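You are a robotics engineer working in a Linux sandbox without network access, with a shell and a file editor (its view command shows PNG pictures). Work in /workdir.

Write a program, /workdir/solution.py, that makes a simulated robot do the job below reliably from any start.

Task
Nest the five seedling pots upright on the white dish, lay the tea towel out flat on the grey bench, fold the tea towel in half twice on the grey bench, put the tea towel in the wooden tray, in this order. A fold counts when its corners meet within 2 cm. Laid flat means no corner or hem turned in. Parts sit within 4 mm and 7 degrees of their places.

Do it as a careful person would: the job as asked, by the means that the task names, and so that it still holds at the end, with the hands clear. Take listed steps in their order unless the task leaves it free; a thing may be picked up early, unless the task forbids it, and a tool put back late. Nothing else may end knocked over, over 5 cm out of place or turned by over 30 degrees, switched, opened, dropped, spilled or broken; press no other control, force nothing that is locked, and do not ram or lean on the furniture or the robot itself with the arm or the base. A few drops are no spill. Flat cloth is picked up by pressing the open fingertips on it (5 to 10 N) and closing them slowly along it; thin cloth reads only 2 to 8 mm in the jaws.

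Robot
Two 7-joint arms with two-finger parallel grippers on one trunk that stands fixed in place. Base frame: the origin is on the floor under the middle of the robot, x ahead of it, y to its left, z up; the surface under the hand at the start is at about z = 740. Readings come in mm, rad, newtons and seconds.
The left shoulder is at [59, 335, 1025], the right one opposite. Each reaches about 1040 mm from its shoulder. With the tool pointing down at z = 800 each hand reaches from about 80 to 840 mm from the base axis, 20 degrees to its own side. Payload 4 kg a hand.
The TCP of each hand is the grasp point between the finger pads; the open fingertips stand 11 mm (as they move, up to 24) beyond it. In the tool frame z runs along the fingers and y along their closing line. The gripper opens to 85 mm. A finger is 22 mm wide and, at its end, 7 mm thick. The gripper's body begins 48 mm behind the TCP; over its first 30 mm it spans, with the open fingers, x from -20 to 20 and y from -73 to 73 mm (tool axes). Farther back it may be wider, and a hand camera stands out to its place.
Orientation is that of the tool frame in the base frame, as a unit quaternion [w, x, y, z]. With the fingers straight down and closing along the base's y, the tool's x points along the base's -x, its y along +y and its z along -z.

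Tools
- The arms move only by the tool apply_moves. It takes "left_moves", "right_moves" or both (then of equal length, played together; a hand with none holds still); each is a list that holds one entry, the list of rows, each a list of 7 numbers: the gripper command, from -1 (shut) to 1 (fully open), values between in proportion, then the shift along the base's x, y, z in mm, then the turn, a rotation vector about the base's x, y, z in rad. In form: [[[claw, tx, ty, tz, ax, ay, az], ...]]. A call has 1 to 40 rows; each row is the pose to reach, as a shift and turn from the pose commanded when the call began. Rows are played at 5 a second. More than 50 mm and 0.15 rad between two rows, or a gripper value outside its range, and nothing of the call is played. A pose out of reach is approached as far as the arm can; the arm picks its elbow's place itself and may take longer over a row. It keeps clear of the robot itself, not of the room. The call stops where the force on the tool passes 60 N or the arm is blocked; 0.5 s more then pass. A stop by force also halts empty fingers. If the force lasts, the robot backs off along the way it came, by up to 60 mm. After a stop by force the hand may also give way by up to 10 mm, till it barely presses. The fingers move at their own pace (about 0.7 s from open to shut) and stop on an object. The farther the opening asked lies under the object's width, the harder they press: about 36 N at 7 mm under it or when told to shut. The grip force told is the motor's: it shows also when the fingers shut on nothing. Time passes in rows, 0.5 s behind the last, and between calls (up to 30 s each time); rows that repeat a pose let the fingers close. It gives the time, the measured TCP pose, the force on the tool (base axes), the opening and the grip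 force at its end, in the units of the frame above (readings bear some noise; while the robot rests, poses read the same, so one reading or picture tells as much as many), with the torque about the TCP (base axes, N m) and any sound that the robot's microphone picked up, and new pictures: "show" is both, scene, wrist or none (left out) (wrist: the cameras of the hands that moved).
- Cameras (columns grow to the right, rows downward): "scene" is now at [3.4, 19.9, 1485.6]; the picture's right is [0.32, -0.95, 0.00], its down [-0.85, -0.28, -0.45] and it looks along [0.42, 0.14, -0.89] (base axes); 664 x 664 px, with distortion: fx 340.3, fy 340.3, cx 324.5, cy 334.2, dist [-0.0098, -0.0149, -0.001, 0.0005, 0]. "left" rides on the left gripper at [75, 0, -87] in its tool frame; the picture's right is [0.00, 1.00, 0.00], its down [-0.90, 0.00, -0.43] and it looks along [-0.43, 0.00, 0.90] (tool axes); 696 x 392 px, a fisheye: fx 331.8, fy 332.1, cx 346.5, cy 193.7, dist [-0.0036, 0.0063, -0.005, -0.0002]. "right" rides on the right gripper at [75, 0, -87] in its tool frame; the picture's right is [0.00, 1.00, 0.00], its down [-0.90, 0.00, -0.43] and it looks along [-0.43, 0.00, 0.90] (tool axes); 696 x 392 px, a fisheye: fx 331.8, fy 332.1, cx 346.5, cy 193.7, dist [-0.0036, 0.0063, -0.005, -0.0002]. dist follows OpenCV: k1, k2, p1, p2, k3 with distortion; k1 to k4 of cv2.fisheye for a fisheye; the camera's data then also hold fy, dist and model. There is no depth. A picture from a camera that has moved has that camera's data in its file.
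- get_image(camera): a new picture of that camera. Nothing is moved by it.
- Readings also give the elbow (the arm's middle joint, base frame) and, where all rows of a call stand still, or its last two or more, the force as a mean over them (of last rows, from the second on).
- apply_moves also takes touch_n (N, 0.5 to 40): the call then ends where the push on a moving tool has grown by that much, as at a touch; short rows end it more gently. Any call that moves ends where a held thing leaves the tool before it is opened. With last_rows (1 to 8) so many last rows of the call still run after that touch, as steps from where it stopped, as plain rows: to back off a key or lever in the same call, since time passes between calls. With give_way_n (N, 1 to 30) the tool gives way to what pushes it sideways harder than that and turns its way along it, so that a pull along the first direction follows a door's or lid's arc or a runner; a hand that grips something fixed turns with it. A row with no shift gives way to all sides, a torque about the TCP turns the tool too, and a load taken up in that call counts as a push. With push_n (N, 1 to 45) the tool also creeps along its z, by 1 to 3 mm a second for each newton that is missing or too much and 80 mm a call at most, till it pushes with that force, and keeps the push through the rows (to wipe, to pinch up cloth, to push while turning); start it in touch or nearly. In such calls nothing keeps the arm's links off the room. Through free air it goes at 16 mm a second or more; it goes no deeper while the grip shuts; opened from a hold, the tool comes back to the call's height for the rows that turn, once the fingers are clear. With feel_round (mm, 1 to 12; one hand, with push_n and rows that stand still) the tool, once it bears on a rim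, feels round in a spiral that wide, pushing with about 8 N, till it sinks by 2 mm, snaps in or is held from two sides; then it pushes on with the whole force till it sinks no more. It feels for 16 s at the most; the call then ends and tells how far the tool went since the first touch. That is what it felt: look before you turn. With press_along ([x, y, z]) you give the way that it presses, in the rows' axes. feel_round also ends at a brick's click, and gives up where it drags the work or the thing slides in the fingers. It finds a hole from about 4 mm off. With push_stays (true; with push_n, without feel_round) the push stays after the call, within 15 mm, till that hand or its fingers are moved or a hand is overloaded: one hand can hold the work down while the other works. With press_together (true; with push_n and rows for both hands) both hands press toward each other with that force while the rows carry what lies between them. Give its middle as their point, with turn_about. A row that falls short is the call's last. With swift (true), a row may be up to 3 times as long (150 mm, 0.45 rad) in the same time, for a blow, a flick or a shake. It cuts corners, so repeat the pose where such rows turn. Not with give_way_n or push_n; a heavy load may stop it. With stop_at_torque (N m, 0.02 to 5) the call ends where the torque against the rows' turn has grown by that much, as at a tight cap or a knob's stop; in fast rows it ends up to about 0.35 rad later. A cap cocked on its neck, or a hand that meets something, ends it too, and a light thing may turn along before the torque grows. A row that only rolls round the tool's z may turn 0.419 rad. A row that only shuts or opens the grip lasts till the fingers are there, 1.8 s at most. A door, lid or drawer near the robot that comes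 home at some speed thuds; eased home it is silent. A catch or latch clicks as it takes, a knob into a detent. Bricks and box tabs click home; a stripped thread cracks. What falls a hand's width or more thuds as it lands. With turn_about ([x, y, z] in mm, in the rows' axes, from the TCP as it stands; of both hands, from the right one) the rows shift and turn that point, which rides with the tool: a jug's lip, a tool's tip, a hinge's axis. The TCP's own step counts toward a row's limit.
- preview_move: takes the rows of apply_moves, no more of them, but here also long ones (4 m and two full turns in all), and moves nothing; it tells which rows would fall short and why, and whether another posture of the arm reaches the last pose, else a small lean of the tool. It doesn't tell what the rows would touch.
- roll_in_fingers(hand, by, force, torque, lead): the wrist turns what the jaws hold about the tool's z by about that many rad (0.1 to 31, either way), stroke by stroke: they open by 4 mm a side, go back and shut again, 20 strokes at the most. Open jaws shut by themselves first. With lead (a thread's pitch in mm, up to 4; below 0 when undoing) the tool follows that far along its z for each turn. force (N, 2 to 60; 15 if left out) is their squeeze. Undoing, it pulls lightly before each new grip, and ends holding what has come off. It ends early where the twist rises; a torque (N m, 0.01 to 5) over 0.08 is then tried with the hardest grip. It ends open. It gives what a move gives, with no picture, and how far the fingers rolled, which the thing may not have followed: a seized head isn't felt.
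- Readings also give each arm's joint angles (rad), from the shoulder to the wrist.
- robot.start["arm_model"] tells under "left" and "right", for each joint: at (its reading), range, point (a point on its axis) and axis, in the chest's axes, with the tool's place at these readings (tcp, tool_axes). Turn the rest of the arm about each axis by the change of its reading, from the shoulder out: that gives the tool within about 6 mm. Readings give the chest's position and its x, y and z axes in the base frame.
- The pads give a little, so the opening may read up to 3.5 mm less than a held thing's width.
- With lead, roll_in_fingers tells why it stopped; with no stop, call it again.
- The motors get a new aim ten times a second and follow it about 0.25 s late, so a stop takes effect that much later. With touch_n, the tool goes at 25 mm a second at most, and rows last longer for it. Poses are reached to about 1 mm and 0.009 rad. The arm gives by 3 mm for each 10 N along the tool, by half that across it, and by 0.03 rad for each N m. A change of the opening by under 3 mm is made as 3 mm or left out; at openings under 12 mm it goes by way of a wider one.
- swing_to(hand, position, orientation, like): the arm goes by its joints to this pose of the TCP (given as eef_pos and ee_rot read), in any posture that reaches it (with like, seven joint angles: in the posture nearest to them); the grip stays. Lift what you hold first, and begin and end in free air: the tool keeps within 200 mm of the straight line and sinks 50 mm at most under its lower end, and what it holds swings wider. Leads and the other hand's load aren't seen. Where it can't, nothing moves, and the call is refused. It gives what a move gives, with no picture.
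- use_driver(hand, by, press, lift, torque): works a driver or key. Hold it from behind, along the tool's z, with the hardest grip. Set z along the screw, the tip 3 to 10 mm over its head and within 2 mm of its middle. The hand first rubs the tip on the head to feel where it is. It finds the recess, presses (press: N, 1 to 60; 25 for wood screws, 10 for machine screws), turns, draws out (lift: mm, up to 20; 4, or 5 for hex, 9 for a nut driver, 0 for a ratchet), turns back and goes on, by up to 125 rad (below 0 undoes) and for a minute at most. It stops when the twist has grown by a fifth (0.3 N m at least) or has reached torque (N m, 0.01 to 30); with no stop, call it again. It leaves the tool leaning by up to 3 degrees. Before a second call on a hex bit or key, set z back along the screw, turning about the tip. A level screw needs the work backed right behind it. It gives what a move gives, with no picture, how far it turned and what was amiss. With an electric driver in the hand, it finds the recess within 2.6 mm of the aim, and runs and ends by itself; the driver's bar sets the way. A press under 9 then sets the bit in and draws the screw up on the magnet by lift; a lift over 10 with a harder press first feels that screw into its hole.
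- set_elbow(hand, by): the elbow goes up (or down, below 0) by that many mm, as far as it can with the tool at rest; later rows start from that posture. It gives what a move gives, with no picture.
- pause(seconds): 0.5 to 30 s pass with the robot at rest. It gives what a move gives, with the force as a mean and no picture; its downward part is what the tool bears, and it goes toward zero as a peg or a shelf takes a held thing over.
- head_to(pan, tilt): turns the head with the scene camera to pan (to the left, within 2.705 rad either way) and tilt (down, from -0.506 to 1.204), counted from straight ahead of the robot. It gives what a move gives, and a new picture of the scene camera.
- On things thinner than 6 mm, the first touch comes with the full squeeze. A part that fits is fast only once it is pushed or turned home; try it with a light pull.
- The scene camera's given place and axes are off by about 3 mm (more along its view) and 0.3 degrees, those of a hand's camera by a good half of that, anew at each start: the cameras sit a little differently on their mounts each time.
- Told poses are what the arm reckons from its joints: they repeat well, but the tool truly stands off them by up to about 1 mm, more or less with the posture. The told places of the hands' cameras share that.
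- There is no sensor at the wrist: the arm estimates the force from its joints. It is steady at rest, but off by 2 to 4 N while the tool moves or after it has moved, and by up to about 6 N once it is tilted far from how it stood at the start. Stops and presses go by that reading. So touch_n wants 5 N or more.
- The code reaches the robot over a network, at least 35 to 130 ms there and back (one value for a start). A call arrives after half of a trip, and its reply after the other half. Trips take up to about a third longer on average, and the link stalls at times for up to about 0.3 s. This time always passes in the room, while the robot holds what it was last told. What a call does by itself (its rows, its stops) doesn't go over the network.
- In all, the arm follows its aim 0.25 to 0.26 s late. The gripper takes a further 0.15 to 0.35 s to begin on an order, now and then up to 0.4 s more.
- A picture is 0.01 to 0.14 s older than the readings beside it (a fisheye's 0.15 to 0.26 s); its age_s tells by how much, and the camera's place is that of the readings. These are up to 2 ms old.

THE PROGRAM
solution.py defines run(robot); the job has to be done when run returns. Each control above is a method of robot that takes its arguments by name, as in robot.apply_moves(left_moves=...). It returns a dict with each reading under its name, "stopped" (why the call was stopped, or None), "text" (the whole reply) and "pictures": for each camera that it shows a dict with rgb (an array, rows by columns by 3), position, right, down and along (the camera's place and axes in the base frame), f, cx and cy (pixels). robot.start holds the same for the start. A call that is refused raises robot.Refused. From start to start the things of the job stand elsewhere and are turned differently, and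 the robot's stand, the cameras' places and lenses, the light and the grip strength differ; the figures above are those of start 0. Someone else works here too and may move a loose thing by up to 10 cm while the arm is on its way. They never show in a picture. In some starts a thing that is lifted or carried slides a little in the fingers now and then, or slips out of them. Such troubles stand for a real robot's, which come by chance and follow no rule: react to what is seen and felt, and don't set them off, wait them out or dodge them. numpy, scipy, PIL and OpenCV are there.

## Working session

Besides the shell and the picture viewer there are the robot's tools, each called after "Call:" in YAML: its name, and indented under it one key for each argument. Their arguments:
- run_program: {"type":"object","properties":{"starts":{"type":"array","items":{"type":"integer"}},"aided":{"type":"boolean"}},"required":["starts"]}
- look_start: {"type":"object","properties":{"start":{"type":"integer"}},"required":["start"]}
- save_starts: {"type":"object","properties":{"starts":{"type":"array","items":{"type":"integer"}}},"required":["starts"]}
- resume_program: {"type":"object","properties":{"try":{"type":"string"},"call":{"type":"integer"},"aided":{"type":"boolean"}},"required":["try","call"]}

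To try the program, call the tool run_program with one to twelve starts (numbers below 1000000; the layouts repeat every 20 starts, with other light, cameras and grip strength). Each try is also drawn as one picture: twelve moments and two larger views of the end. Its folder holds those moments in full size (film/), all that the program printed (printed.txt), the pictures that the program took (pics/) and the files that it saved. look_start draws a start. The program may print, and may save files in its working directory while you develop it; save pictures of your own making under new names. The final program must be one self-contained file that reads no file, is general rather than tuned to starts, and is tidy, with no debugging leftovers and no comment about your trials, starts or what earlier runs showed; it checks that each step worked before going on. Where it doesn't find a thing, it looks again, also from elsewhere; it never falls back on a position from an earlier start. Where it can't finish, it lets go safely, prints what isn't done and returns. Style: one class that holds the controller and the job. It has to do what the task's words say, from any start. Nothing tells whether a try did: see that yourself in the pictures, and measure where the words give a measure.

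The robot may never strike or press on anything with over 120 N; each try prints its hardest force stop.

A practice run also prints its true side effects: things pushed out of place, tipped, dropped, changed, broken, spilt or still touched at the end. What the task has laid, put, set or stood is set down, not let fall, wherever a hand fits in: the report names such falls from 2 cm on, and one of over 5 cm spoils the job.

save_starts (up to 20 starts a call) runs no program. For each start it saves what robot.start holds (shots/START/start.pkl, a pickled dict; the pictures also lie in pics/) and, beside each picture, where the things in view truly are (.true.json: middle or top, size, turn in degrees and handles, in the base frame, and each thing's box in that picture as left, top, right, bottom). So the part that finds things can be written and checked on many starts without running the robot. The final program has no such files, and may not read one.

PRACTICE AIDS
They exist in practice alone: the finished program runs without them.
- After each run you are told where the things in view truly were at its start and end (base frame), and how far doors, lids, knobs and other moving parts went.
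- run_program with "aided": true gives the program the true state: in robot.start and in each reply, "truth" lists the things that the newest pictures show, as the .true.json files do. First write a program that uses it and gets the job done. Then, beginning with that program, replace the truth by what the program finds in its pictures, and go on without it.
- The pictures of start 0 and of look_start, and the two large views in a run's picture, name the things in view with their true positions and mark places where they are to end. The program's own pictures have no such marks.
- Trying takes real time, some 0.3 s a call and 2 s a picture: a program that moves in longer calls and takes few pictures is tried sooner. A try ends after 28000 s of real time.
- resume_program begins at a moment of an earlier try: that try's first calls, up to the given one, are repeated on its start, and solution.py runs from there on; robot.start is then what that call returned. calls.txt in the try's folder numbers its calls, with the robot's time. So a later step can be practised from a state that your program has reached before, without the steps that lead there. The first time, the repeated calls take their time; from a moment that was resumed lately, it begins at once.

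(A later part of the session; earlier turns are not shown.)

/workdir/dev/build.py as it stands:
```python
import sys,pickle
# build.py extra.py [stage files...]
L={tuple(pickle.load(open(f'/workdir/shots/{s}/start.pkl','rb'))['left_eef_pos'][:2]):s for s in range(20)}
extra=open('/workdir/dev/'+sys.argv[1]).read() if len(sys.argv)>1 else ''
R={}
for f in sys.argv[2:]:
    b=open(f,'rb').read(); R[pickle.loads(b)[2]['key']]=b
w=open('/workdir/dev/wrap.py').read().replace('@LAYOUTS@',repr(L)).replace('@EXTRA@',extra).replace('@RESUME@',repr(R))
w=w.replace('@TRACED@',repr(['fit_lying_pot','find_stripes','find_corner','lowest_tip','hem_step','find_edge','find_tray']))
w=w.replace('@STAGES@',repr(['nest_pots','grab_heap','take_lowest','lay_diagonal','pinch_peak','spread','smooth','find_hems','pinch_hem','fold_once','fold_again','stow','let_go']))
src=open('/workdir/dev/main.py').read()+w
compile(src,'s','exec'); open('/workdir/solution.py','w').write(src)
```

```bash
cd /workdir && sed -n 560,720p dev/main.py; cat dev/wrap.py
```

```text
        clear = max(rim, self.stack_top(self.nested)) + 25
        self.travel({"left": [self.rise("left", clear), self.over("left", pot, clear, yaw, 74), pose(z=rim + 35)]}, hold=1)
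        pic = self.look("left")
        near = [seen for seen in find_pots(pic, rim) if abs(seen - pot) < 25]
        if not near:
            raise Trouble("the pot has moved")
        pot, z, share = self.rim(pic, "red", near[0], rim, POT_RADIUS, 1.8)
        if share < 0.6 or abs(z - rim) > 12:
            self.stand_up(pic, near[0], others)
            raise Trouble("the pot was not upright")
        self.travel({"left": [self.over("left", pot, rim + 8, yaw)]})
        self.go("left", pose(pot, rim - 17), step=5, touch_n=8)
        if self.height("left") < rim - 12:
            self.go("left", pose(gap=52))
        if not self.has_pot():
            self.go("left", pose(gap=74))
            raise Trouble("the pot was missed")
        return yaw

    def stand_up(self, pic, pot, others):
        """Takes a lying pot by its collar with the hand leaning, and tips it upright onto a free spot."""
        collar, mouth, share = fit_lying_pot(pic, pot)
        if share < 0.94:
            return
        clear = self.stack_top(POTS) + 40
        mouth = (mouth + 2.3) % (2 * np.pi) - 2.3

        def grip(at, z, yaw, lean, beyond):
            return pose(at + beyond * np.sin(lean) * heading(yaw), z - beyond * np.cos(lean), yaw, lean * heading(yaw))

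        z, lean = BENCH + LYING_COLLAR, -0.4
        self.travel({"left": [pose(z=clear), pose(collar, clear, mouth, 0, 78), grip(collar, z, mouth, lean, -45)]})
        self.go("left", grip(collar, z, mouth, lean, 12), step=5, touch_n=10)
        self.go("left", pose(gap=52))
        if not self.has_pot():
            self.go("left", pose(gap=78))
            return
        spots = (self.dish + grid(-230, -30, 40, 170, 10.0)).ravel()
        spots = spots[abs(spots + 300j - SHOULDER["left"]) < 680]
        spot = spots[abs(spots[:, None] - others).min(1).argmax()]
        z, yaw = BENCH + POT_HEIGHT - 8.5, -np.pi / 2
        self.travel({"left": [pose(z=clear), grip(spot, clear + 12, yaw, lean, 12),
                              grip(spot, clear, yaw, lean + LYING_TILT, 12), grip(spot, z + 15, yaw, lean + LYING_TILT, 12)]})
        self.go("left", pose(z=self.height("left") - 18), step=3, touch_n=5)
        self.go("left", pose(gap=76))
        self.travel({"left": [grip(spot, z, yaw, lean + LYING_TILT, -50), pose(z=clear)]}, step=25)

    def has_pot(self):
        return 54.5 < self.opening("left") < 62

    def set_pot(self, yaw):
        carry = max(self.stack_top(self.nested), BENCH + POT_HEIGHT) + POT_HEIGHT - 3
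        self.travel({"left": [pose(z=carry), pose(self.dish - 55 * heading(yaw), carry, yaw, 0)]}, hold=1)
        self.locate_stack(self.look("left"))
        if not self.has_pot():
            raise Trouble("the pot slipped out")
        seat = self.stack_top(self.nested + 1) - 17
        self.travel({"left": [pose(self.dish, carry, yaw, 0)]})
        self.go("left", pose(self.dish, seat - 4, yaw, 0), step=5, touch_n=5)
        self.go("left", pose(gap=72))
        self.travel({"left": [pose(z=seat + 45)]})
        self.nested += 1

    # Holding cloth

    def press(self, spots, gap, push=9.0, layers=1):
        """Presses the fingertips on the cloth; spots holds a place, a yaw and a lean for each hand."""
        touch = np.interp(gap, [0, 30, 45, 60, 85], [1.5, 1, -0.5, -3.7, -12]) + BENCH + 2.5 * layers
        self.travel({hand: [self.over(hand, at, touch + z, yaw, gap, lean) for z in (45, 5)]
                     for hand, (at, yaw, lean) in spots.items()})
        self.bear_down(spots, push)

    def bear_down(self, hands, push):
        for _ in range(4):
            self.move({hand: [pose()] for hand in hands}, hold=2, push_n=push)
            if all(self.now[hand + "_contact_force"][2] > push - 3 for hand in hands):
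                return

    def shut(self, hands, push, steps=1, shift=0):
        """Closes the pressed fingers in steps, while the hands move on by a shift."""
        shares = np.arange(1, steps + 1) / steps
        self.move({hand: [pose(self.place(hand) + share * shift, gap=self.gap[hand] * (1 - share) * (share < 0.85))
                          for share in shares if share < 0.85 or share == 1] for hand in hands},
                  hold=3 * (steps > 1), push_n=push)

    def pinch(self, spots, gap, push=9.0, steps=1, **options):
        self.press(spots, gap, push, **options)
        self.shut(spots, push, steps)

    def holds(self, hand):
        return self.opening(hand) > 0.5

    def carry(self, ways, **options):
        self.travel(ways, **options)
        if not all(map(self.holds, ways)):
            raise Trouble("the towel slipped out")

    def pair(self, middle, half, z, lean=0):
        """Poses of both hands side by side, their cameras toward each other."""
        return [self.reaching(hand, middle + 1j * SIDE[hand] * half, z, INWARD[hand], lean) for hand in HANDS]

    def carry_pairs(self, pairs, **options):
        self.carry(dict(zip(HANDS, zip(*pairs))), **options)

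    # Laying the towel flat

    def grab_heap(self, hand):
        cells = grid(self.edge, 760, -450, 700, 3.0)
        spots = cells[sample(self.look("scene"), "blue", level(BENCH + 20)(cells)) > 0.5]
        at = spots[abs(spots - spots.mean()).argmin()]
        yaw = INWARD[hand] / 2
        self.travel({hand: [self.over(hand, at, 950, yaw, 60), self.over(hand, at, 830, yaw)]})
        self.go(hand, pose(z=BENCH - 8), step=5, touch_n=5)
        self.move({hand: [pose(gap=0)]}, push_n=7)
        self.carry({hand: [pose(z=950), pose(z=1150, lean=0.7 * unit(at - SHOULDER[hand]))]}, step=35)

    def hoist(self, holder, at, z):
        high = heading(-1.2 * SIDE[holder])
        self.carry({holder: [pose(at, z, np.angle(high), 1.5 * high)]}, step=35)
        self.unwind(holder)

    def find_tip(self, holder, facing):
        """Lowers the hanging towel in steps before the other hand's camera, till its lowest tip is located."""
        taker = OTHER[holder]
        self.hoist(holder, FOOT, 1610)
        self.travel({taker: [pose(FOOT - 170 * facing, 935, np.angle(facing), 1.58 * facing, 85)]}, hold=8)
        pic = self.look(taker)
        plane, cells = upright(FOOT, 1j * facing), grid(-180, 180, 850, 1050, 1.5)
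        outlines, heights = [], []
        for z in range(1570, 1000, -40):
            self.carry({holder: [pose(FOOT, z)]}, step=20, hold=2)
            before, pic = pic, self.look(taker)
            outlines.append(hanging_outline(before, pic, plane, cells))
            heights.append(self.height(holder))
            tip = lowest_tip(outlines[-3:], heights[-3:], pic["position"], plane, cells) if len(heights) > 2 else None
            if tip is not None and 890 < tip[2] < 1030:
                return complex(*tip[:2]), tip[2]
            if outlines[-1].min() < 865:
                break
        return None

    def take_lowest(self, holder):
        """Hangs the towel from one hand and takes its lowest corner with the other; gives the length between."""
        taker = OTHER[holder]
        for bearing in (1.3, 1.5, 1.2, 1.4):
            facing = heading(-bearing * SIDE[taker])
            tip = self.find_tip(holder, facing)
            if tip is None:
                continue
            at, z = tip[0], tip[1] + 21
            self.travel({taker: [pose(at - 90 * facing, z), pose(at + 22 * facing, z)]}, step=30)
            self.go(taker, pose(gap=0))
            if self.opening(taker) > 1:
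                self.go(holder, pose(z=min(self.height(holder) + 110, 1615)), step=5, touch_n=5)
                length = np.hypot(abs(self.place(holder) - self.place(taker)), self.height(holder) - self.height(taker))
                self.carry({holder: [pose(z=self.height(holder) - 15)], taker: [pose()]})
                return length
            self.go(taker, pose(gap=85))
            self.travel({taker: [pose(at - 120 * facing)]})
        raise Trouble("the towel's lowest corner could not be taken")



# ---------------------------------------------------------------- development harness
import inspect, json, pickle, time, traceback

LAYOUTS = @LAYOUTS@
T0 = time.time()
LOG = open("log.txt", "w")


def rnd(v):
    if isinstance(v, (tuple, list)):
        return "(" + ", ".join(rnd(x) for x in v) + ")"
    if isinstance(v, np.ndarray):
        return rnd(v.tolist()) if v.ndim else rnd(v.item())
    if isinstance(v, complex):
        return f"{v.real:.1f}{v.imag:+.1f}j" if abs(v) > 1.01 or v == 0 else f"<{np.degrees(np.angle(v)):.1f}"
    if isinstance(v, (float, np.floating)):
        return f"{v:.2f}" if abs(v) < 10 else f"{v:.1f}"
    return str(v)[:60]


def log(*a):
    print(*a, file=LOG, flush=True)


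def traced(f):
    def g(*a, **k):
        out = f(*a, **k)
        log("     ", f.__name__, "->", rnd(out))
        return out
    return g


for _n in @TRACED@:
    if _n in globals():
        globals()[_n] = traced(globals()[_n])


def where():
    skip = ("where", "play", "move", "go", "travel", "carry", "carry_pairs", "look", "g", "<dictcomp>", "<listcomp>", "<genexpr>", "overview", "pinch", "<lambda>")
    f = inspect.currentframe()
    while f.f_code.co_name in skip:
        f = f.f_back
    return f"{f.f_code.co_name}_{f.f_lineno}"


class Counter:
    def __init__(self, robot):
        self.robot, self.start, self.Refused, self.n = robot, robot.start, robot.Refused, 0

    def __getattr__(self, name):
        def call(**k):
            self.n += 1
            return getattr(self.robot, name)(**k)
        return call


def staged(name):
    def g(self, *a):
        state = {k: v for k, v in vars(self).items() if k not in ("robot", "now", "truth")}
        state["key"] = (*self.now["left_eef_pos"], *self.now["right_eef_pos"])
        log(f"== {name}{rnd(a)} after call {self.robot.n}")
        pickle.dump((name, a, state, self.robot.n), open(f"stage_{self.robot.n}_{name}.stage", "wb"))
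        return getattr(Job, name)(self, *a)
    return g


class Dev(Job):
    def __init__(self, robot):
        super().__init__(Counter(robot))
        self.layout = LAYOUTS.get(tuple(robot.start["left_eef_pos"][:2]), -1)
        self.shots, self.calls, self.truth = 0, 0, []

    def play(self, rows, options):
        ok = super().play(rows, options)
        s = self.now
        log(f"{s['time_s']:.0f}s/{time.time()-T0:.0f} {where()}", *[
            f"| {h[0]} {rnd(self.place(h))} z{self.height(h):.1f} F{s[h+'_contact_force']} gap {s[h+'_finger_gap']} gf {s[h+'_finger_force']:.0f}"
            + (f" MISS {self.miss({h: rows[-1][h]}):.0f}" if self.miss({h: rows[-1][h]}) > 8 and not options else "")
            for h in rows[0]], ("STOP " + s["stopped"][:90]) if s["stopped"] else "")
        return ok

    def look(self, camera):
        r = self.robot.get_image(camera=camera)
        pic = r["pictures"][camera]
        self.shots += 1
        self.truth = r.get("truth") or []
        name = f"s{self.shots:03d}_{where()}_{camera}"
        keep = {k: v for k, v in self.now.items() if k not in ("pictures", "text", "arm_model", "truth")}
        pickle.dump({"pic": pic, "truth": self.truth, "state": keep}, open(name + ".pkl", "wb"))
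        t = [t for t in self.truth if t["name"] == "tea towel"]
        if t:
            self.own = np.array(t[0]["own_corners"])
        log("   ", name, *([np.array(t[0]["own_corners"]).astype(int).tolist(), "open", t[0].get("lies_open")] if t and "pot" not in name else []))
        return with_layers(pic)

@EXTRA@

for _n in @STAGES@:
    if hasattr(Job, _n) and _n not in vars(Dev):
        setattr(Dev, _n, staged(_n))
RESUME = @RESUME@


def run(robot):
    job = Dev(robot)
    try:
        key = min(RESUME, key=lambda k: abs(np.array(k) - [*robot.start["left_eef_pos"], *robot.start["right_eef_pos"]]).sum()) if RESUME and robot.start["time_s"] > 0 else None
        if key:
            name, args, state, job.robot.n = pickle.loads(RESUME[key])
            vars(job).update(state)
            log("resumed at", name, job.robot.n, "time", robot.start["time_s"])
            job.resumed(name, args)
        else:
            job.work()
    except Exception:
        log(traceback.format_exc())
        print(traceback.format_exc()[-300:])
        job.look("scene")
```

```bash
cd /workdir && python dev/build.py x6.py
```

```text
(no output)
```

Call:
run_program:
  starts: [0,2,3,4,8,9,10,11,12,13,15,19]
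  aided: true

```text
start 0: the program ran to its end; ended at 174 s after 102 calls; force stops 0; side effects: none; picture: runs/017_start0/film.png
truly, at the start (base frame, mm): white dish middle [507.0, 508.0, 746.0], turned -81.0 degrees; seedling pot middle [267.0, 610.0, 768.0], turned -66.0 degrees; seedling pot middle [284.0, 511.0, 768.0], turned -86.0 degrees; seedling pot middle [356.0, 599.0, 768.0], turned -85.0 degrees; seedling pot middle [401.0, 497.0, 768.0], turned -69.0 degrees; seedling pot middle [490.0, 595.0, 768.0], turned -90.0 degrees; tea towel middle [448.0, 157.0, 766.0], its own corners [[466.0, 305.0, 741.0], [388.0, 156.0, 743.0], [527.0, 67.0, 741.0], [435.0, 152.0, 816.0]], 20% lying open; grey bench top [580.0, 180.0, 740.0], turned 90.0 degrees; linen tray top [392.0, -193.0, 746.0], turned -81.0 degrees; wooden tray middle [392.0, -193.0, 755.0], turned -81.0 degrees
truly, at the end (base frame, mm): white dish middle [507.0, 508.0, 746.0], turned -81.0 degrees; seedling pot middle [267.0, 610.0, 768.0], turned -66.0 degrees; seedling pot middle [321.0, 513.0, 764.0], turned -93.0 degrees; seedling pot middle [356.0, 599.0, 768.0], turned -85.0 degrees; seedling pot middle [401.0, 497.0, 768.0], turned -69.0 degrees; seedling pot middle [490.0, 595.0, 768.0], turned -90.0 degrees; tea towel middle [449.0, 204.0, 741.0], its own corners [[203.0, 35.0, 741.0], [695.0, 34.0, 742.0], [693.0, 378.0, 741.0], [216.0, 352.0, 763.0]], 98% lying open; grey bench top [580.0, 180.0, 740.0], turned 90.0 degrees; linen tray top [392.0, -193.0, 746.0], turned -81.0 degrees; wooden tray middle [392.0, -193.0, 755.0], turned -81.0 degrees; yellow t-shirt middle [808.0, 74.0, 772.0], its own corners (two of the hem, then the upper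 outer ends) [[729.0, 70.0, 741.0], [801.0, 78.0, 741.0], [857.0, -24.0, 741.0], [753.0, 151.0, 741.0]], the middle of its top edge [892.0, 52.0, 745.0], 20% lying open
g
    pickle.dump((name, a, state, self.robot.n), open(f"stage_{self.robot.n}_{name}.stage", "wb"))
    ~~~~~~~~~~~^^^^^^^^^^^^^^^^^^^^^^^^^^^^^^^^^^^^^^^^^^^^^^^^^^^^^^^^^^^^^^^^^^^^^^^^^^^^^^^^^^
_pickle.PicklingError: Can't pickle <class '<run_path>.Corner'>: import of module '<run_path>' failed

start 2: the program ran to its end; ended at 307 s after 157 calls; force stops 0; side effects: none; picture: runs/017_start2/film.png
truly, at the start (base frame, mm): white dish middle [516.0, 462.0, 746.0], turned -72.0 degrees; seedling pot middle [278.0, 589.0, 768.0], turned -87.0 degrees; seedling pot middle [291.0, 503.0, 768.0], turned -110.0 degrees; seedling pot middle [407.0, 607.0, 768.0], turned -84.0 degrees; seedling pot middle [382.0, 470.0, 768.0], turned -76.0 degrees; seedling pot middle [490.0, 595.0, 768.0], turned -90.0 degrees; tea towel middle [448.0, 157.0, 766.0], its own corners [[466.0, 305.0, 741.0], [388.0, 156.0, 743.0], [527.0, 67.0, 741.0], [435.0, 152.0, 816.0]], 20% lying open; grey bench top [580.0, 180.0, 740.0], turned 90.0 degrees; linen tray top [477.0, -170.0, 746.0], turned -72.0 degrees; wooden tray middle [477.0, -170.0, 755.0], turned -72.0 degrees
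truly, at the end (base frame, mm): white dish middle [516.0, 462.0, 746.0], turned -72.0 degrees; seedling pot middle [278.0, 589.0, 768.0], turned -87.0 degrees; seedling pot middle [318.0, 523.0, 768.0], turned -104.0 degrees; seedling pot middle [407.0, 607.0, 768.0], turned -84.0 degrees; seedling pot middle [382.0, 470.0, 768.0], turned -76.0 degrees; seedling pot middle [490.0, 595.0, 768.0], turned -90.0 degrees; tea towel middle [468.0, 234.0, 761.0], its own corners [[462.0, 185.0, 745.0], [407.0, 244.0, 741.0], [365.0, 203.0, 752.0], [518.0, 301.0, 741.0]], 19% lying open; grey bench top [580.0, 180.0, 740.0], turned 90.0 degrees; linen tray top [477.0, -170.0, 746.0], turned -72.0 degrees
Starting the towel again: stopped in row 3 (left hand): the held thing left the tool; the commanded pose is now the measured one
Starting the towel again: the towel slipped out

    job.work()
    ~~~~~~~~^^
  File "solution.py", line 958, in work
    self.handle_towel()
    ~~~~~~~~~~~~~~~~~^^
  File "solution.py", line 951, in handle_towel
    self.let_go()
    ~~~~~~~~~~~^^
  File "solution.py", line 1093, in let_go
    raise RuntimeError("enough")
RuntimeError: enough

start 3: the program ran to its end; ended at 217 s after 132 calls; force stops 0; side effects: none; picture: runs/017_start3/film.png
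truly, at the start (base frame, mm): white dish middle [514.0, 488.0, 746.0], turned -100.0 degrees; seedling pot middle [300.0, 631.0, 768.0], turned -81.0 degrees; seedling pot middle [278.0, 513.0, 768.0], turned -97.0 degrees; seedling pot middle [401.0, 613.0, 768.0], turned -110.0 degrees; seedling pot middle [380.0, 501.0, 768.0], turned -79.0 degrees; seedling pot middle [483.0, 583.0, 768.0], turned -88.0 degrees; tea towel middle [448.0, 157.0, 766.0], its own corners [[466.0, 305.0, 741.0], [388.0, 156.0, 743.0], [527.0, 67.0, 741.0], [435.0, 152.0, 816.0]], 20% lying open; grey bench top [580.0, 180.0, 740.0], turned 90.0 degrees; linen tray top [470.0, -206.0, 746.0], turned -68.0 degrees; wooden tray middle [470.0, -206.0, 755.0], turned -68.0 degrees
truly, at the end (base frame, mm): white dish middle [514.0, 488.0, 746.0], turned -100.0 degrees; seedling pot middle [300.0, 631.0, 768.0], turned -81.0 degrees; seedling pot middle [315.0, 535.0, 764.0], turned -74.0 degrees; seedling pot middle [401.0, 613.0, 768.0], turned -110.0 degrees; seedling pot middle [380.0, 501.0, 768.0], turned -79.0 degrees; seedling pot middle [483.0, 583.0, 768.0], turned -88.0 degrees; tea towel middle [450.0, 196.0, 741.0], its own corners [[205.0, 20.0, 741.0], [698.0, 32.0, 747.0], [697.0, 375.0, 741.0], [200.0, 361.0, 744.0]], 100% lying open; grey bench top [580.0, 180.0, 740.0], turned 90.0 degrees; linen tray top [470.0, -206.0, 746.0], turned -68.0 degrees; wooden tray middle [470.0, -206.0, 755.0], turned -68.0 degrees; yellow t-shirt middle [808.0, 74.0, 772.0], its own corners (two of the hem, then the upper outer ends) [[729.0, 70.0, 741.0], [801.0, 78.0, 741.0], [857.0, -24.0, 741.0], [753.0, 151.0, 741.0]], the middle of its top edge [892.0, 52.0, 745.0], 20%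 lying open
g
    pickle.dump((name, a, state, self.robot.n), open(f"stage_{self.robot.n}_{name}.stage", "wb"))
    ~~~~~~~~~~~^^^^^^^^^^^^^^^^^^^^^^^^^^^^^^^^^^^^^^^^^^^^^^^^^^^^^^^^^^^^^^^^^^^^^^^^^^^^^^^^^^
_pickle.PicklingError: Can't pickle <class '<run_path>.Corner'>: import of module '<run_path>' failed

start 4: the program ran to its end; ended at 276 s after 171 calls; force stops 0; side effects: none; picture: runs/017_start4/film.png
truly, at the start (base frame, mm): white dish middle [510.0, 474.0, 746.0], turned -116.0 degrees; seedling pot middle [275.0, 618.0, 768.0], turned -79.0 degrees; seedling pot middle [282.0, 508.0, 768.0], turned -96.0 degrees; seedling pot middle [380.0, 598.0, 768.0], turned -64.0 degrees; seedling pot middle [407.0, 502.0, 768.0], turned -88.0 degrees; seedling pot middle [480.0, 590.0, 768.0], turned -127.0 degrees; tea towel middle [448.0, 157.0, 766.0], its own corners [[466.0, 305.0, 741.0], [388.0, 156.0, 743.0], [527.0, 67.0, 741.0], [435.0, 152.0, 816.0]], 20% lying open; grey bench top [580.0, 180.0, 740.0], turned 90.0 degrees; linen tray top [413.0, -221.0, 746.0], turned -112.0 degrees; wooden tray middle [413.0, -221.0, 755.0], turned -112.0 degrees
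truly, at the end (base frame, mm): white dish middle [510.0, 474.0, 746.0], turned -116.0 degrees; seedling pot middle [275.0, 618.0, 768.0], turned -79.0 degrees; seedling pot middle [311.0, 540.0, 768.0], turned -89.0 degrees; seedling pot middle [380.0, 598.0, 768.0], turned -64.0 degrees; seedling pot middle [407.0, 502.0, 768.0], turned -88.0 degrees; seedling pot middle [480.0, 590.0, 768.0], turned -127.0 degrees; tea towel middle [458.0, 181.0, 742.0], its own corners [[704.0, 16.0, 741.0], [213.0, 21.0, 747.0], [264.0, 346.0, 743.0], [699.0, 356.0, 741.0]], 92% lying open; grey bench top [580.0, 180.0, 740.0], turned 90.0 degrees; linen tray top [413.0, -221.0, 746.0], turned -112.0 degrees; wooden tray middle [413.0, -221.0, 755.0], turned -112.0 degrees; yellow t-shirt middle [808.0, 74.0, 772.0], its own corners (two of the hem, then the upper outer ends) [[729.0, 70.0, 741.0], [801.0, 78.0, 741.0], [857.0, -24.0, 741.0], [753.0, 151.0, 741.0]], the middle of its top edge [892.0, 52.0, 745.0], 20% lying open
g
    pickle.dump((name, a, state, self.robot.n), open(f"stage_{self.robot.n}_{name}.stage", "wb"))
    ~~~~~~~~~~~^^^^^^^^^^^^^^^^^^^^^^^^^^^^^^^^^^^^^^^^^^^^^^^^^^^^^^^^^^^^^^^^^^^^^^^^^^^^^^^^^^
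_pickle.PicklingError: Can't pickle <class '<run_path>.Corner'>: import of module '<run_path>' failed

start 8: the program ran to its end; ended at 217 s after 124 calls; force stops 0; side effects: none; picture: runs/017_start8/film.png
truly, at the start (base frame, mm): white dish middle [498.0, 548.0, 746.0], turned -69.0 degrees; seedling pot middle [263.0, 690.0, 768.0], turned -88.0 degrees; seedling pot middle [290.0, 597.0, 768.0], turned -92.0 degrees; seedling pot middle [373.0, 691.0, 768.0], turned -118.0 degrees; seedling pot middle [388.0, 593.0, 768.0], turned -86.0 degrees; seedling pot middle [487.0, 679.0, 768.0], turned -88.0 degrees; tea towel middle [448.0, 257.0, 766.0], its own corners [[466.0, 405.0, 741.0], [388.0, 256.0, 743.0], [527.0, 167.0, 741.0], [435.0, 252.0, 816.0]], 20% lying open; grey bench top [580.0, 280.0, 740.0], turned 90.0 degrees; linen tray top [422.0, -31.0, 746.0], turned -75.0 degrees; wooden tray middle [422.0, -31.0, 755.0], turned -75.0 degrees
truly, at the end (base frame, mm): white dish middle [498.0, 548.0, 746.0], turned -69.0 degrees; seedling pot middle [263.0, 690.0, 768.0], turned -88.0 degrees; seedling pot middle [307.0, 617.0, 768.0], turned -75.0 degrees; seedling pot middle [373.0, 691.0, 768.0], turned -118.0 degrees; seedling pot middle [388.0, 593.0, 768.0], turned -86.0 degrees; seedling pot middle [487.0, 679.0, 768.0], turned -88.0 degrees; tea towel middle [445.0, 294.0, 743.0], its own corners [[601.0, 263.0, 741.0], [190.0, 174.0, 741.0], [207.0, 464.0, 741.0], [704.0, 437.0, 741.0]], 81% lying open; grey bench top [580.0, 280.0, 740.0], turned 90.0 degrees; linen tray top [422.0, -31.0, 746.0], turned -75.0 degrees; wooden tray middle [422.0, -31.0, 755.0], turned -75.0 degrees; yellow t-shirt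 middle [808.0, 174.0, 772.0], its own corners (two of the hem, then the upper outer ends) [[729.0, 170.0, 741.0], [801.0, 178.0, 741.0], [857.0, 76.0, 741.0], [753.0, 251.0, 741.0]], the middle of its top edge [892.0, 152.0, 745.0], 20% lying open
g
    pickle.dump((name, a, state, self.robot.n), open(f"stage_{self.robot.n}_{name}.stage", "wb"))
    ~~~~~~~~~~~^^^^^^^^^^^^^^^^^^^^^^^^^^^^^^^^^^^^^^^^^^^^^^^^^^^^^^^^^^^^^^^^^^^^^^^^^^^^^^^^^^
_pickle.PicklingError: Can't pickle <class '<run_path>.Corner'>: import of module '<run_path>' failed

start 9: the program ran to its end; ended at 189 s after 103 calls; force stops 0; side effects: none; picture: runs/017_start9/film.png
truly, at the start (base frame, mm): white dish middle [508.0, 472.0, 746.0], turned -96.0 degrees; seedling pot middle [273.0, 582.0, 768.0], turned -109.0 degrees; seedling pot middle [290.0, 500.0, 768.0], turned -90.0 degrees; seedling pot middle [376.0, 601.0, 768.0], turned -86.0 degrees; seedling pot middle [377.0, 475.0, 768.0], turned -80.0 degrees; seedling pot middle [480.0, 598.0, 768.0], turned -95.0 degrees; tea towel middle [448.0, 157.0, 766.0], its own corners [[466.0, 305.0, 741.0], [388.0, 156.0, 743.0], [527.0, 67.0, 741.0], [435.0, 152.0, 816.0]], 20% lying open; grey bench top [580.0, 180.0, 740.0], turned 90.0 degrees; linen tray top [414.0, -227.0, 746.0], turned -103.0 degrees; wooden tray middle [414.0, -227.0, 755.0], turned -103.0 degrees
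truly, at the end (base frame, mm): white dish middle [508.0, 472.0, 746.0], turned -96.0 degrees; seedling pot middle [273.0, 582.0, 768.0], turned -109.0 degrees; seedling pot middle [318.0, 511.0, 764.0], turned -71.0 degrees; seedling pot middle [376.0, 601.0, 768.0], turned -86.0 degrees; seedling pot middle [377.0, 475.0, 768.0], turned -80.0 degrees; seedling pot middle [480.0, 598.0, 768.0], turned -95.0 degrees; tea towel middle [452.0, 165.0, 741.0], its own corners [[210.0, -17.0, 741.0], [700.0, 4.0, 742.0], [697.0, 347.0, 741.0], [212.0, 315.0, 759.0]], 98% lying open; grey bench top [580.0, 180.0, 740.0], turned 90.0 degrees; linen tray top [414.0, -227.0, 746.0], turned -103.0 degrees; wooden tray middle [414.0, -227.0, 755.0], turned -103.0 degrees; yellow t-shirt middle [808.0, 74.0, 772.0], its own corners (two of the hem, then the upper outer ends) [[729.0, 70.0, 741.0], [801.0, 78.0, 741.0], [857.0, -24.0, 741.0], [753.0, 151.0, 741.0]], the middle of its top edge [892.0, 52.0, 745.0], 20% lying open
g
    pickle.dump((name, a, state, self.robot.n), open(f"stage_{self.robot.n}_{name}.stage", "wb"))
    ~~~~~~~~~~~^^^^^^^^^^^^^^^^^^^^^^^^^^^^^^^^^^^^^^^^^^^^^^^^^^^^^^^^^^^^^^^^^^^^^^^^^^^^^^^^^^
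_pickle.PicklingError: Can't pickle <class '<run_path>.Corner'>: import of module '<run_path>' failed

start 10: the program ran to its end; ended at 182 s after 101 calls; force stops 0; side effects: none; picture: runs/017_start10/film.png
truly, at the start (base frame, mm): white dish middle [512.0, 497.0, 746.0], turned -107.0 degrees; seedling pot middle [297.0, 580.0, 768.0], turned -74.0 degrees; seedling pot middle [281.0, 494.0, 768.0], turned -89.0 degrees; seedling pot middle [401.0, 599.0, 768.0], turned -96.0 degrees; seedling pot middle [391.0, 511.0, 768.0], turned -80.0 degrees; seedling pot middle [490.0, 595.0, 768.0], turned -90.0 degrees; tea towel middle [448.0, 157.0, 766.0], its own corners [[466.0, 305.0, 741.0], [388.0, 157.0, 743.0], [527.0, 68.0, 741.0], [435.0, 153.0, 816.0]], 20% lying open; grey bench top [580.0, 180.0, 740.0], turned 90.0 degrees; linen tray top [407.0, -212.0, 746.0], turned -87.0 degrees; wooden tray middle [407.0, -212.0, 755.0], turned -87.0 degrees
truly, at the end (base frame, mm): white dish middle [512.0, 497.0, 746.0], turned -107.0 degrees; seedling pot middle [297.0, 580.0, 768.0], turned -74.0 degrees; seedling pot middle [303.0, 488.0, 764.0], turned -121.0 degrees; seedling pot middle [401.0, 599.0, 768.0], turned -96.0 degrees; seedling pot middle [391.0, 511.0, 768.0], turned -80.0 degrees; seedling pot middle [490.0, 595.0, 768.0], turned -90.0 degrees; tea towel middle [450.0, 180.0, 741.0], its own corners [[204.0, 7.0, 744.0], [695.0, 13.0, 746.0], [694.0, 356.0, 744.0], [204.0, 340.0, 752.0]], 99% lying open; grey bench top [580.0, 180.0, 740.0], turned 90.0 degrees; linen tray top [407.0, -212.0, 746.0], turned -87.0 degrees; wooden tray middle [407.0, -212.0, 755.0], turned -87.0 degrees; yellow t-shirt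 middle [808.0, 75.0, 772.0], its own corners (two of the hem, then the upper outer ends) [[729.0, 70.0, 741.0], [801.0, 79.0, 741.0], [857.0, -24.0, 741.0], [753.0, 151.0, 741.0]], the middle of its top edge [892.0, 52.0, 745.0], 20% lying open
g
    pickle.dump((name, a, state, self.robot.n), open(f"stage_{self.robot.n}_{name}.stage", "wb"))
    ~~~~~~~~~~~^^^^^^^^^^^^^^^^^^^^^^^^^^^^^^^^^^^^^^^^^^^^^^^^^^^^^^^^^^^^^^^^^^^^^^^^^^^^^^^^^^
_pickle.PicklingError: Can't pickle <class '<run_path>.Corner'>: import of module '<run_path>' failed

start 11: the program ran to its end; ended at 245 s after 139 calls; force stops 0; side effects: none; picture: runs/017_start11/film.png
truly, at the start (base frame, mm): white dish middle [511.0, 464.0, 746.0], turned -113.0 degrees; seedling pot middle [295.0, 610.0, 768.0], turned -65.0 degrees; seedling pot middle [288.0, 516.0, 768.0], turned -103.0 degrees; seedling pot middle [414.0, 623.0, 768.0], turned -96.0 degrees; seedling pot middle [381.0, 491.0, 768.0], turned -104.0 degrees; seedling pot middle [490.0, 595.0, 768.0], turned -90.0 degrees; tea towel middle [448.0, 157.0, 766.0], its own corners [[466.0, 305.0, 741.0], [388.0, 156.0, 743.0], [527.0, 67.0, 741.0], [435.0, 152.0, 816.0]], 20% lying open; grey bench top [580.0, 180.0, 740.0], turned 90.0 degrees; linen tray top [454.0, -158.0, 746.0], turned -114.0 degrees; wooden tray middle [454.0, -158.0, 755.0], turned -114.0 degrees
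truly, at the end (base frame, mm): white dish middle [511.0, 464.0, 746.0], turned -113.0 degrees; seedling pot middle [295.0, 610.0, 768.0], turned -65.0 degrees; seedling pot middle [298.0, 530.0, 768.0], turned -85.0 degrees; seedling pot middle [414.0, 623.0, 768.0], turned -96.0 degrees; seedling pot middle [381.0, 491.0, 768.0], turned -104.0 degrees; seedling pot middle [490.0, 595.0, 768.0], turned -90.0 degrees; tea towel middle [456.0, 219.0, 741.0], its own corners [[702.0, 48.0, 743.0], [210.0, 45.0, 741.0], [210.0, 387.0, 742.0], [704.0, 393.0, 741.0]], 98% lying open; grey bench top [580.0, 180.0, 740.0], turned 90.0 degrees; linen tray top [454.0, -158.0, 746.0], turned -114.0 degrees; wooden tray middle [454.0, -158.0, 755.0], turned -114.0 degrees; yellow t-shirt middle [808.0, 74.0, 772.0], its own corners (two of the hem, then the upper outer ends) [[729.0, 70.0, 741.0], [801.0, 78.0, 741.0], [857.0, -24.0, 741.0], [753.0, 151.0, 741.0]], the middle of its top edge [892.0, 52.0, 745.0], 20% lying open
g
    pickle.dump((name, a, state, self.robot.n), open(f"stage_{self.robot.n}_{name}.stage", "wb"))
    ~~~~~~~~~~~^^^^^^^^^^^^^^^^^^^^^^^^^^^^^^^^^^^^^^^^^^^^^^^^^^^^^^^^^^^^^^^^^^^^^^^^^^^^^^^^^^
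_pickle.PicklingError: Can't pickle <class '<run_path>.Corner'>: import of module '<run_path>' failed

start 12: the program ran to its end; ended at 182 s after 103 calls; force stops 0; side effects: none; picture: runs/017_start12/film.png
truly, at the start (base frame, mm): white dish middle [508.0, 472.0, 746.0], turned -90.0 degrees; seedling pot middle [308.0, 633.0, 768.0], turned -78.0 degrees; seedling pot middle [280.0, 522.0, 768.0], turned -65.0 degrees; seedling pot middle [401.0, 580.0, 768.0], turned -93.0 degrees; seedling pot middle [406.0, 486.0, 768.0], turned -83.0 degrees; seedling pot middle [492.0, 583.0, 768.0], turned -102.0 degrees; tea towel middle [448.0, 157.0, 766.0], its own corners [[466.0, 305.0, 741.0], [388.0, 156.0, 743.0], [527.0, 67.0, 741.0], [435.0, 152.0, 816.0]], 20% lying open; grey bench top [580.0, 180.0, 740.0], turned 90.0 degrees; linen tray top [489.0, -127.0, 746.0], turned -79.0 degrees; wooden tray middle [489.0, -127.0, 755.0], turned -79.0 degrees; yellow t-shirt middle [808.0, 74.0, 772.0], its own corners (two of the hem, then the upper outer ends) [[729.0, 70.0, 741.0], [801.0, 78.0, 741.0], [857.0, -24.0, 741.0], [753.0, 151.0, 741.0]], the middle of its top edge [892.0, 52.0, 745.0], 20% lying open
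truly, at the end (base frame, mm): white dish middle [508.0, 472.0, 746.0], turned -90.0 degrees; seedling pot middle [308.0, 633.0, 768.0], turned -78.0 degrees; seedling pot middle [291.0, 539.0, 768.0], turned -40.0 degrees; seedling pot middle [401.0, 580.0, 768.0], turned -93.0 degrees; seedling pot middle [406.0, 486.0, 768.0], turned -83.0 degrees; seedling pot middle [492.0, 583.0, 768.0], turned -102.0 degrees; tea towel middle [451.0, 222.0, 741.0], its own corners [[203.0, 53.0, 741.0], [695.0, 54.0, 744.0], [699.0, 397.0, 741.0], [203.0, 386.0, 747.0]], 100% lying open; grey bench top [580.0, 180.0, 740.0], turned 90.0 degrees; linen tray top [489.0, -127.0, 746.0], turned -79.0 degrees; wooden tray middle [489.0, -127.0, 755.0], turned -79.0 degrees; yellow t-shirt middle [808.0, 74.0, 772.0], its own corners (two of the hem, then the upper outer ends) [[729.0, 70.0, 741.0], [801.0, 78.0, 741.0], [857.0, -24.0, 741.0], [753.0, 151.0, 741.0]], the middle of its top edge [892.0, 52.0, 745.0], 20% lying open
g
    pickle.dump((name, a, state, self.robot.n), open(f"stage_{self.robot.n}_{name}.stage", "wb"))
    ~~~~~~~~~~~^^^^^^^^^^^^^^^^^^^^^^^^^^^^^^^^^^^^^^^^^^^^^^^^^^^^^^^^^^^^^^^^^^^^^^^^^^^^^^^^^^
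_pickle.PicklingError: Can't pickle <class '<run_path>.Corner'>: import of module '<run_path>' failed

start 13: the program ran to its end; ended at 427 s after 247 calls; force stops 0; side effects: none; picture: runs/017_start13/film.png
truly, at the start (base frame, mm): white dish middle [506.0, 463.0, 746.0], turned -71.0 degrees; seedling pot middle [268.0, 621.0, 768.0], turned -99.0 degrees; seedling pot middle [285.0, 520.0, 768.0], turned -97.0 degrees; seedling pot middle [380.0, 618.0, 768.0], turned -111.0 degrees; seedling pot middle [387.0, 501.0, 768.0], turned -69.0 degrees; seedling pot middle [483.0, 596.0, 768.0], turned -84.0 degrees; tea towel middle [448.0, 157.0, 766.0], its own corners [[466.0, 305.0, 741.0], [388.0, 157.0, 743.0], [527.0, 68.0, 741.0], [435.0, 153.0, 816.0]], 20% lying open; grey bench top [580.0, 180.0, 740.0], turned 90.0 degrees; linen tray top [454.0, -137.0, 746.0], turned -74.0 degrees; wooden tray middle [454.0, -137.0, 755.0], turned -74.0 degrees
truly, at the end (base frame, mm): white dish middle [506.0, 463.0, 746.0], turned -71.0 degrees; seedling pot middle [268.0, 621.0, 768.0], turned -99.0 degrees; seedling pot middle [292.0, 540.0, 768.0], turned -82.0 degrees; seedling pot middle [380.0, 618.0, 768.0], turned -111.0 degrees; seedling pot middle [387.0, 501.0, 768.0], turned -69.0 degrees; seedling pot middle [483.0, 596.0, 768.0], turned -84.0 degrees; tea towel middle [456.0, 236.0, 742.0], its own corners [[709.0, 376.0, 741.0], [272.0, 328.0, 742.0], [209.0, 73.0, 749.0], [700.0, 69.0, 741.0]], 93% lying open; grey bench top [580.0, 180.0, 740.0], turned 90.0 degrees; linen tray top [454.0, -137.0, 746.0], turned -74.0 degrees; wooden tray middle [454.0, -137.0, 755.0], turned -74.0 degrees; yellow t-shirt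 middle [808.0, 75.0, 772.0], its own corners (two of the hem, then the upper outer ends) [[729.0, 70.0, 741.0], [801.0, 79.0, 741.0], [857.0, -24.0, 741.0], [753.0, 151.0, 741.0]], the middle of its top edge [892.0, 52.0, 745.0], 20% lying open
Starting the towel again: a corner of the towel does not show
g
    pickle.dump((name, a, state, self.robot.n), open(f"stage_{self.robot.n}_{name}.stage", "wb"))
    ~~~~~~~~~~~^^^^^^^^^^^^^^^^^^^^^^^^^^^^^^^^^^^^^^^^^^^^^^^^^^^^^^^^^^^^^^^^^^^^^^^^^^^^^^^^^^
_pickle.PicklingError: Can't pickle <class '<run_path>.Corner'>: import of module '<run_path>' failed

start 15: the program ran to its end; ended at 354 s after 193 calls; force stops 0; side effects: none; picture: runs/017_start15/film.png
truly, at the start (base frame, mm): white dish middle [509.0, 488.0, 746.0], turned -78.0 degrees; seedling pot middle [255.0, 600.0, 768.0], turned -74.0 degrees; seedling pot middle [280.0, 487.0, 768.0], turned -97.0 degrees; seedling pot middle [369.0, 623.0, 768.0], turned -97.0 degrees; seedling pot middle [392.0, 496.0, 768.0], turned -85.0 degrees; seedling pot middle [481.0, 583.0, 768.0], turned -94.0 degrees; tea towel middle [448.0, 157.0, 766.0], its own corners [[466.0, 305.0, 741.0], [388.0, 156.0, 743.0], [527.0, 67.0, 741.0], [435.0, 152.0, 816.0]], 20% lying open; grey bench top [580.0, 180.0, 740.0], turned 90.0 degrees; linen tray top [487.0, -132.0, 746.0], turned -91.0 degrees; wooden tray middle [487.0, -132.0, 755.0], turned -91.0 degrees
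truly, at the end (base frame, mm): white dish middle [509.0, 488.0, 746.0], turned -78.0 degrees; seedling pot middle [255.0, 600.0, 768.0], turned -74.0 degrees; seedling pot middle [307.0, 489.0, 764.0], turned 157.0 degrees; seedling pot middle [369.0, 623.0, 768.0], turned -97.0 degrees; seedling pot middle [392.0, 496.0, 768.0], turned -85.0 degrees; seedling pot middle [481.0, 583.0, 768.0], turned -94.0 degrees; tea towel middle [449.0, 184.0, 743.0], its own corners [[662.0, 201.0, 741.0], [199.0, 54.0, 741.0], [206.0, 343.0, 742.0], [698.0, 336.0, 741.0]], 79% lying open; grey bench top [580.0, 180.0, 740.0], turned 90.0 degrees; linen tray top [487.0, -132.0, 746.0], turned -91.0 degrees; wooden tray middle [487.0, -132.0, 755.0], turned -91.0 degrees; yellow t-shirt middle [808.0, 74.0, 772.0], its own corners (two of the hem, then the upper outer ends) [[729.0, 70.0, 741.0], [801.0, 78.0, 741.0], [857.0, -24.0, 741.0], [753.0, 151.0, 741.0]], the middle of its top edge [892.0, 52.0, 745.0], 20% lying open
Starting the towel again: stopped in row 11 (left hand): the arm was blocked (hand on the other arm); the commanded pose is now the measured one
g
    pickle.dump((name, a, state, self.robot.n), open(f"stage_{self.robot.n}_{name}.stage", "wb"))
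    ~~~~~~~~~~~^^^^^^^^^^^^^^^^^^^^^^^^^^^^^^^^^^^^^^^^^^^^^^^^^^^^^^^^^^^^^^^^^^^^^^^^^^^^^^^^^^
_pickle.PicklingError: Can't pickle <class '<run_path>.Corner'>: import of module '<run_path>' failed

start 19: the program ran to its end; ended at 204 s after 110 calls; force stops 0; side effects: none; picture: runs/017_start19/film.png
truly, at the start (base frame, mm): white dish middle [506.0, 476.0, 746.0], turned -85.0 degrees; seedling pot middle [276.0, 634.0, 768.0], turned -127.0 degrees; seedling pot middle [279.0, 493.0, 768.0], turned -100.0 degrees; seedling pot middle [389.0, 590.0, 768.0], turned -86.0 degrees; seedling pot middle [414.0, 478.0, 768.0], turned -83.0 degrees; seedling pot middle [480.0, 592.0, 768.0], turned -93.0 degrees; tea towel middle [448.0, 157.0, 766.0], its own corners [[466.0, 305.0, 741.0], [388.0, 157.0, 743.0], [527.0, 68.0, 741.0], [435.0, 153.0, 816.0]], 20% lying open; grey bench top [580.0, 180.0, 740.0], turned 90.0 degrees; linen tray top [420.0, -229.0, 746.0], turned -116.0 degrees; wooden tray middle [420.0, -229.0, 755.0], turned -116.0 degrees
truly, at the end (base frame, mm): white dish middle [506.0, 476.0, 746.0], turned -85.0 degrees; seedling pot middle [276.0, 634.0, 768.0], turned -127.0 degrees; seedling pot middle [280.0, 499.0, 768.0], turned -95.0 degrees; seedling pot middle [389.0, 590.0, 768.0], turned -86.0 degrees; seedling pot middle [414.0, 478.0, 768.0], turned -83.0 degrees; seedling pot middle [480.0, 592.0, 768.0], turned -93.0 degrees; tea towel middle [460.0, 187.0, 741.0], its own corners [[708.0, 20.0, 741.0], [217.0, 12.0, 741.0], [210.0, 355.0, 742.0], [704.0, 361.0, 741.0]], 99% lying open; grey bench top [580.0, 180.0, 740.0], turned 90.0 degrees; linen tray top [420.0, -229.0, 746.0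], turned -116.0 degrees; wooden tray middle [420.0, -229.0, 755.0], turned -116.0 degrees; yellow t-shirt middle [808.0, 75.0, 772.0], its own corners (two of the hem, then the upper outer ends) [[729.0, 70.0, 741.0], [801.0, 79.0, 741.0], [857.0, -24.0, 741.0], [753.0, 151.0, 741.0]], the middle of its top edge [892.0, 52.0, 745.0], 20% lying open
g
    pickle.dump((name, a, state, self.robot.n), open(f"stage_{self.robot.n}_{name}.stage", "wb"))
    ~~~~~~~~~~~^^^^^^^^^^^^^^^^^^^^^^^^^^^^^^^^^^^^^^^^^^^^^^^^^^^^^^^^^^^^^^^^^^^^^^^^^^^^^^^^^^
_pickle.PicklingError: Can't pickle <class '<run_path>.Corner'>: import of module '<run_path>' failed
```

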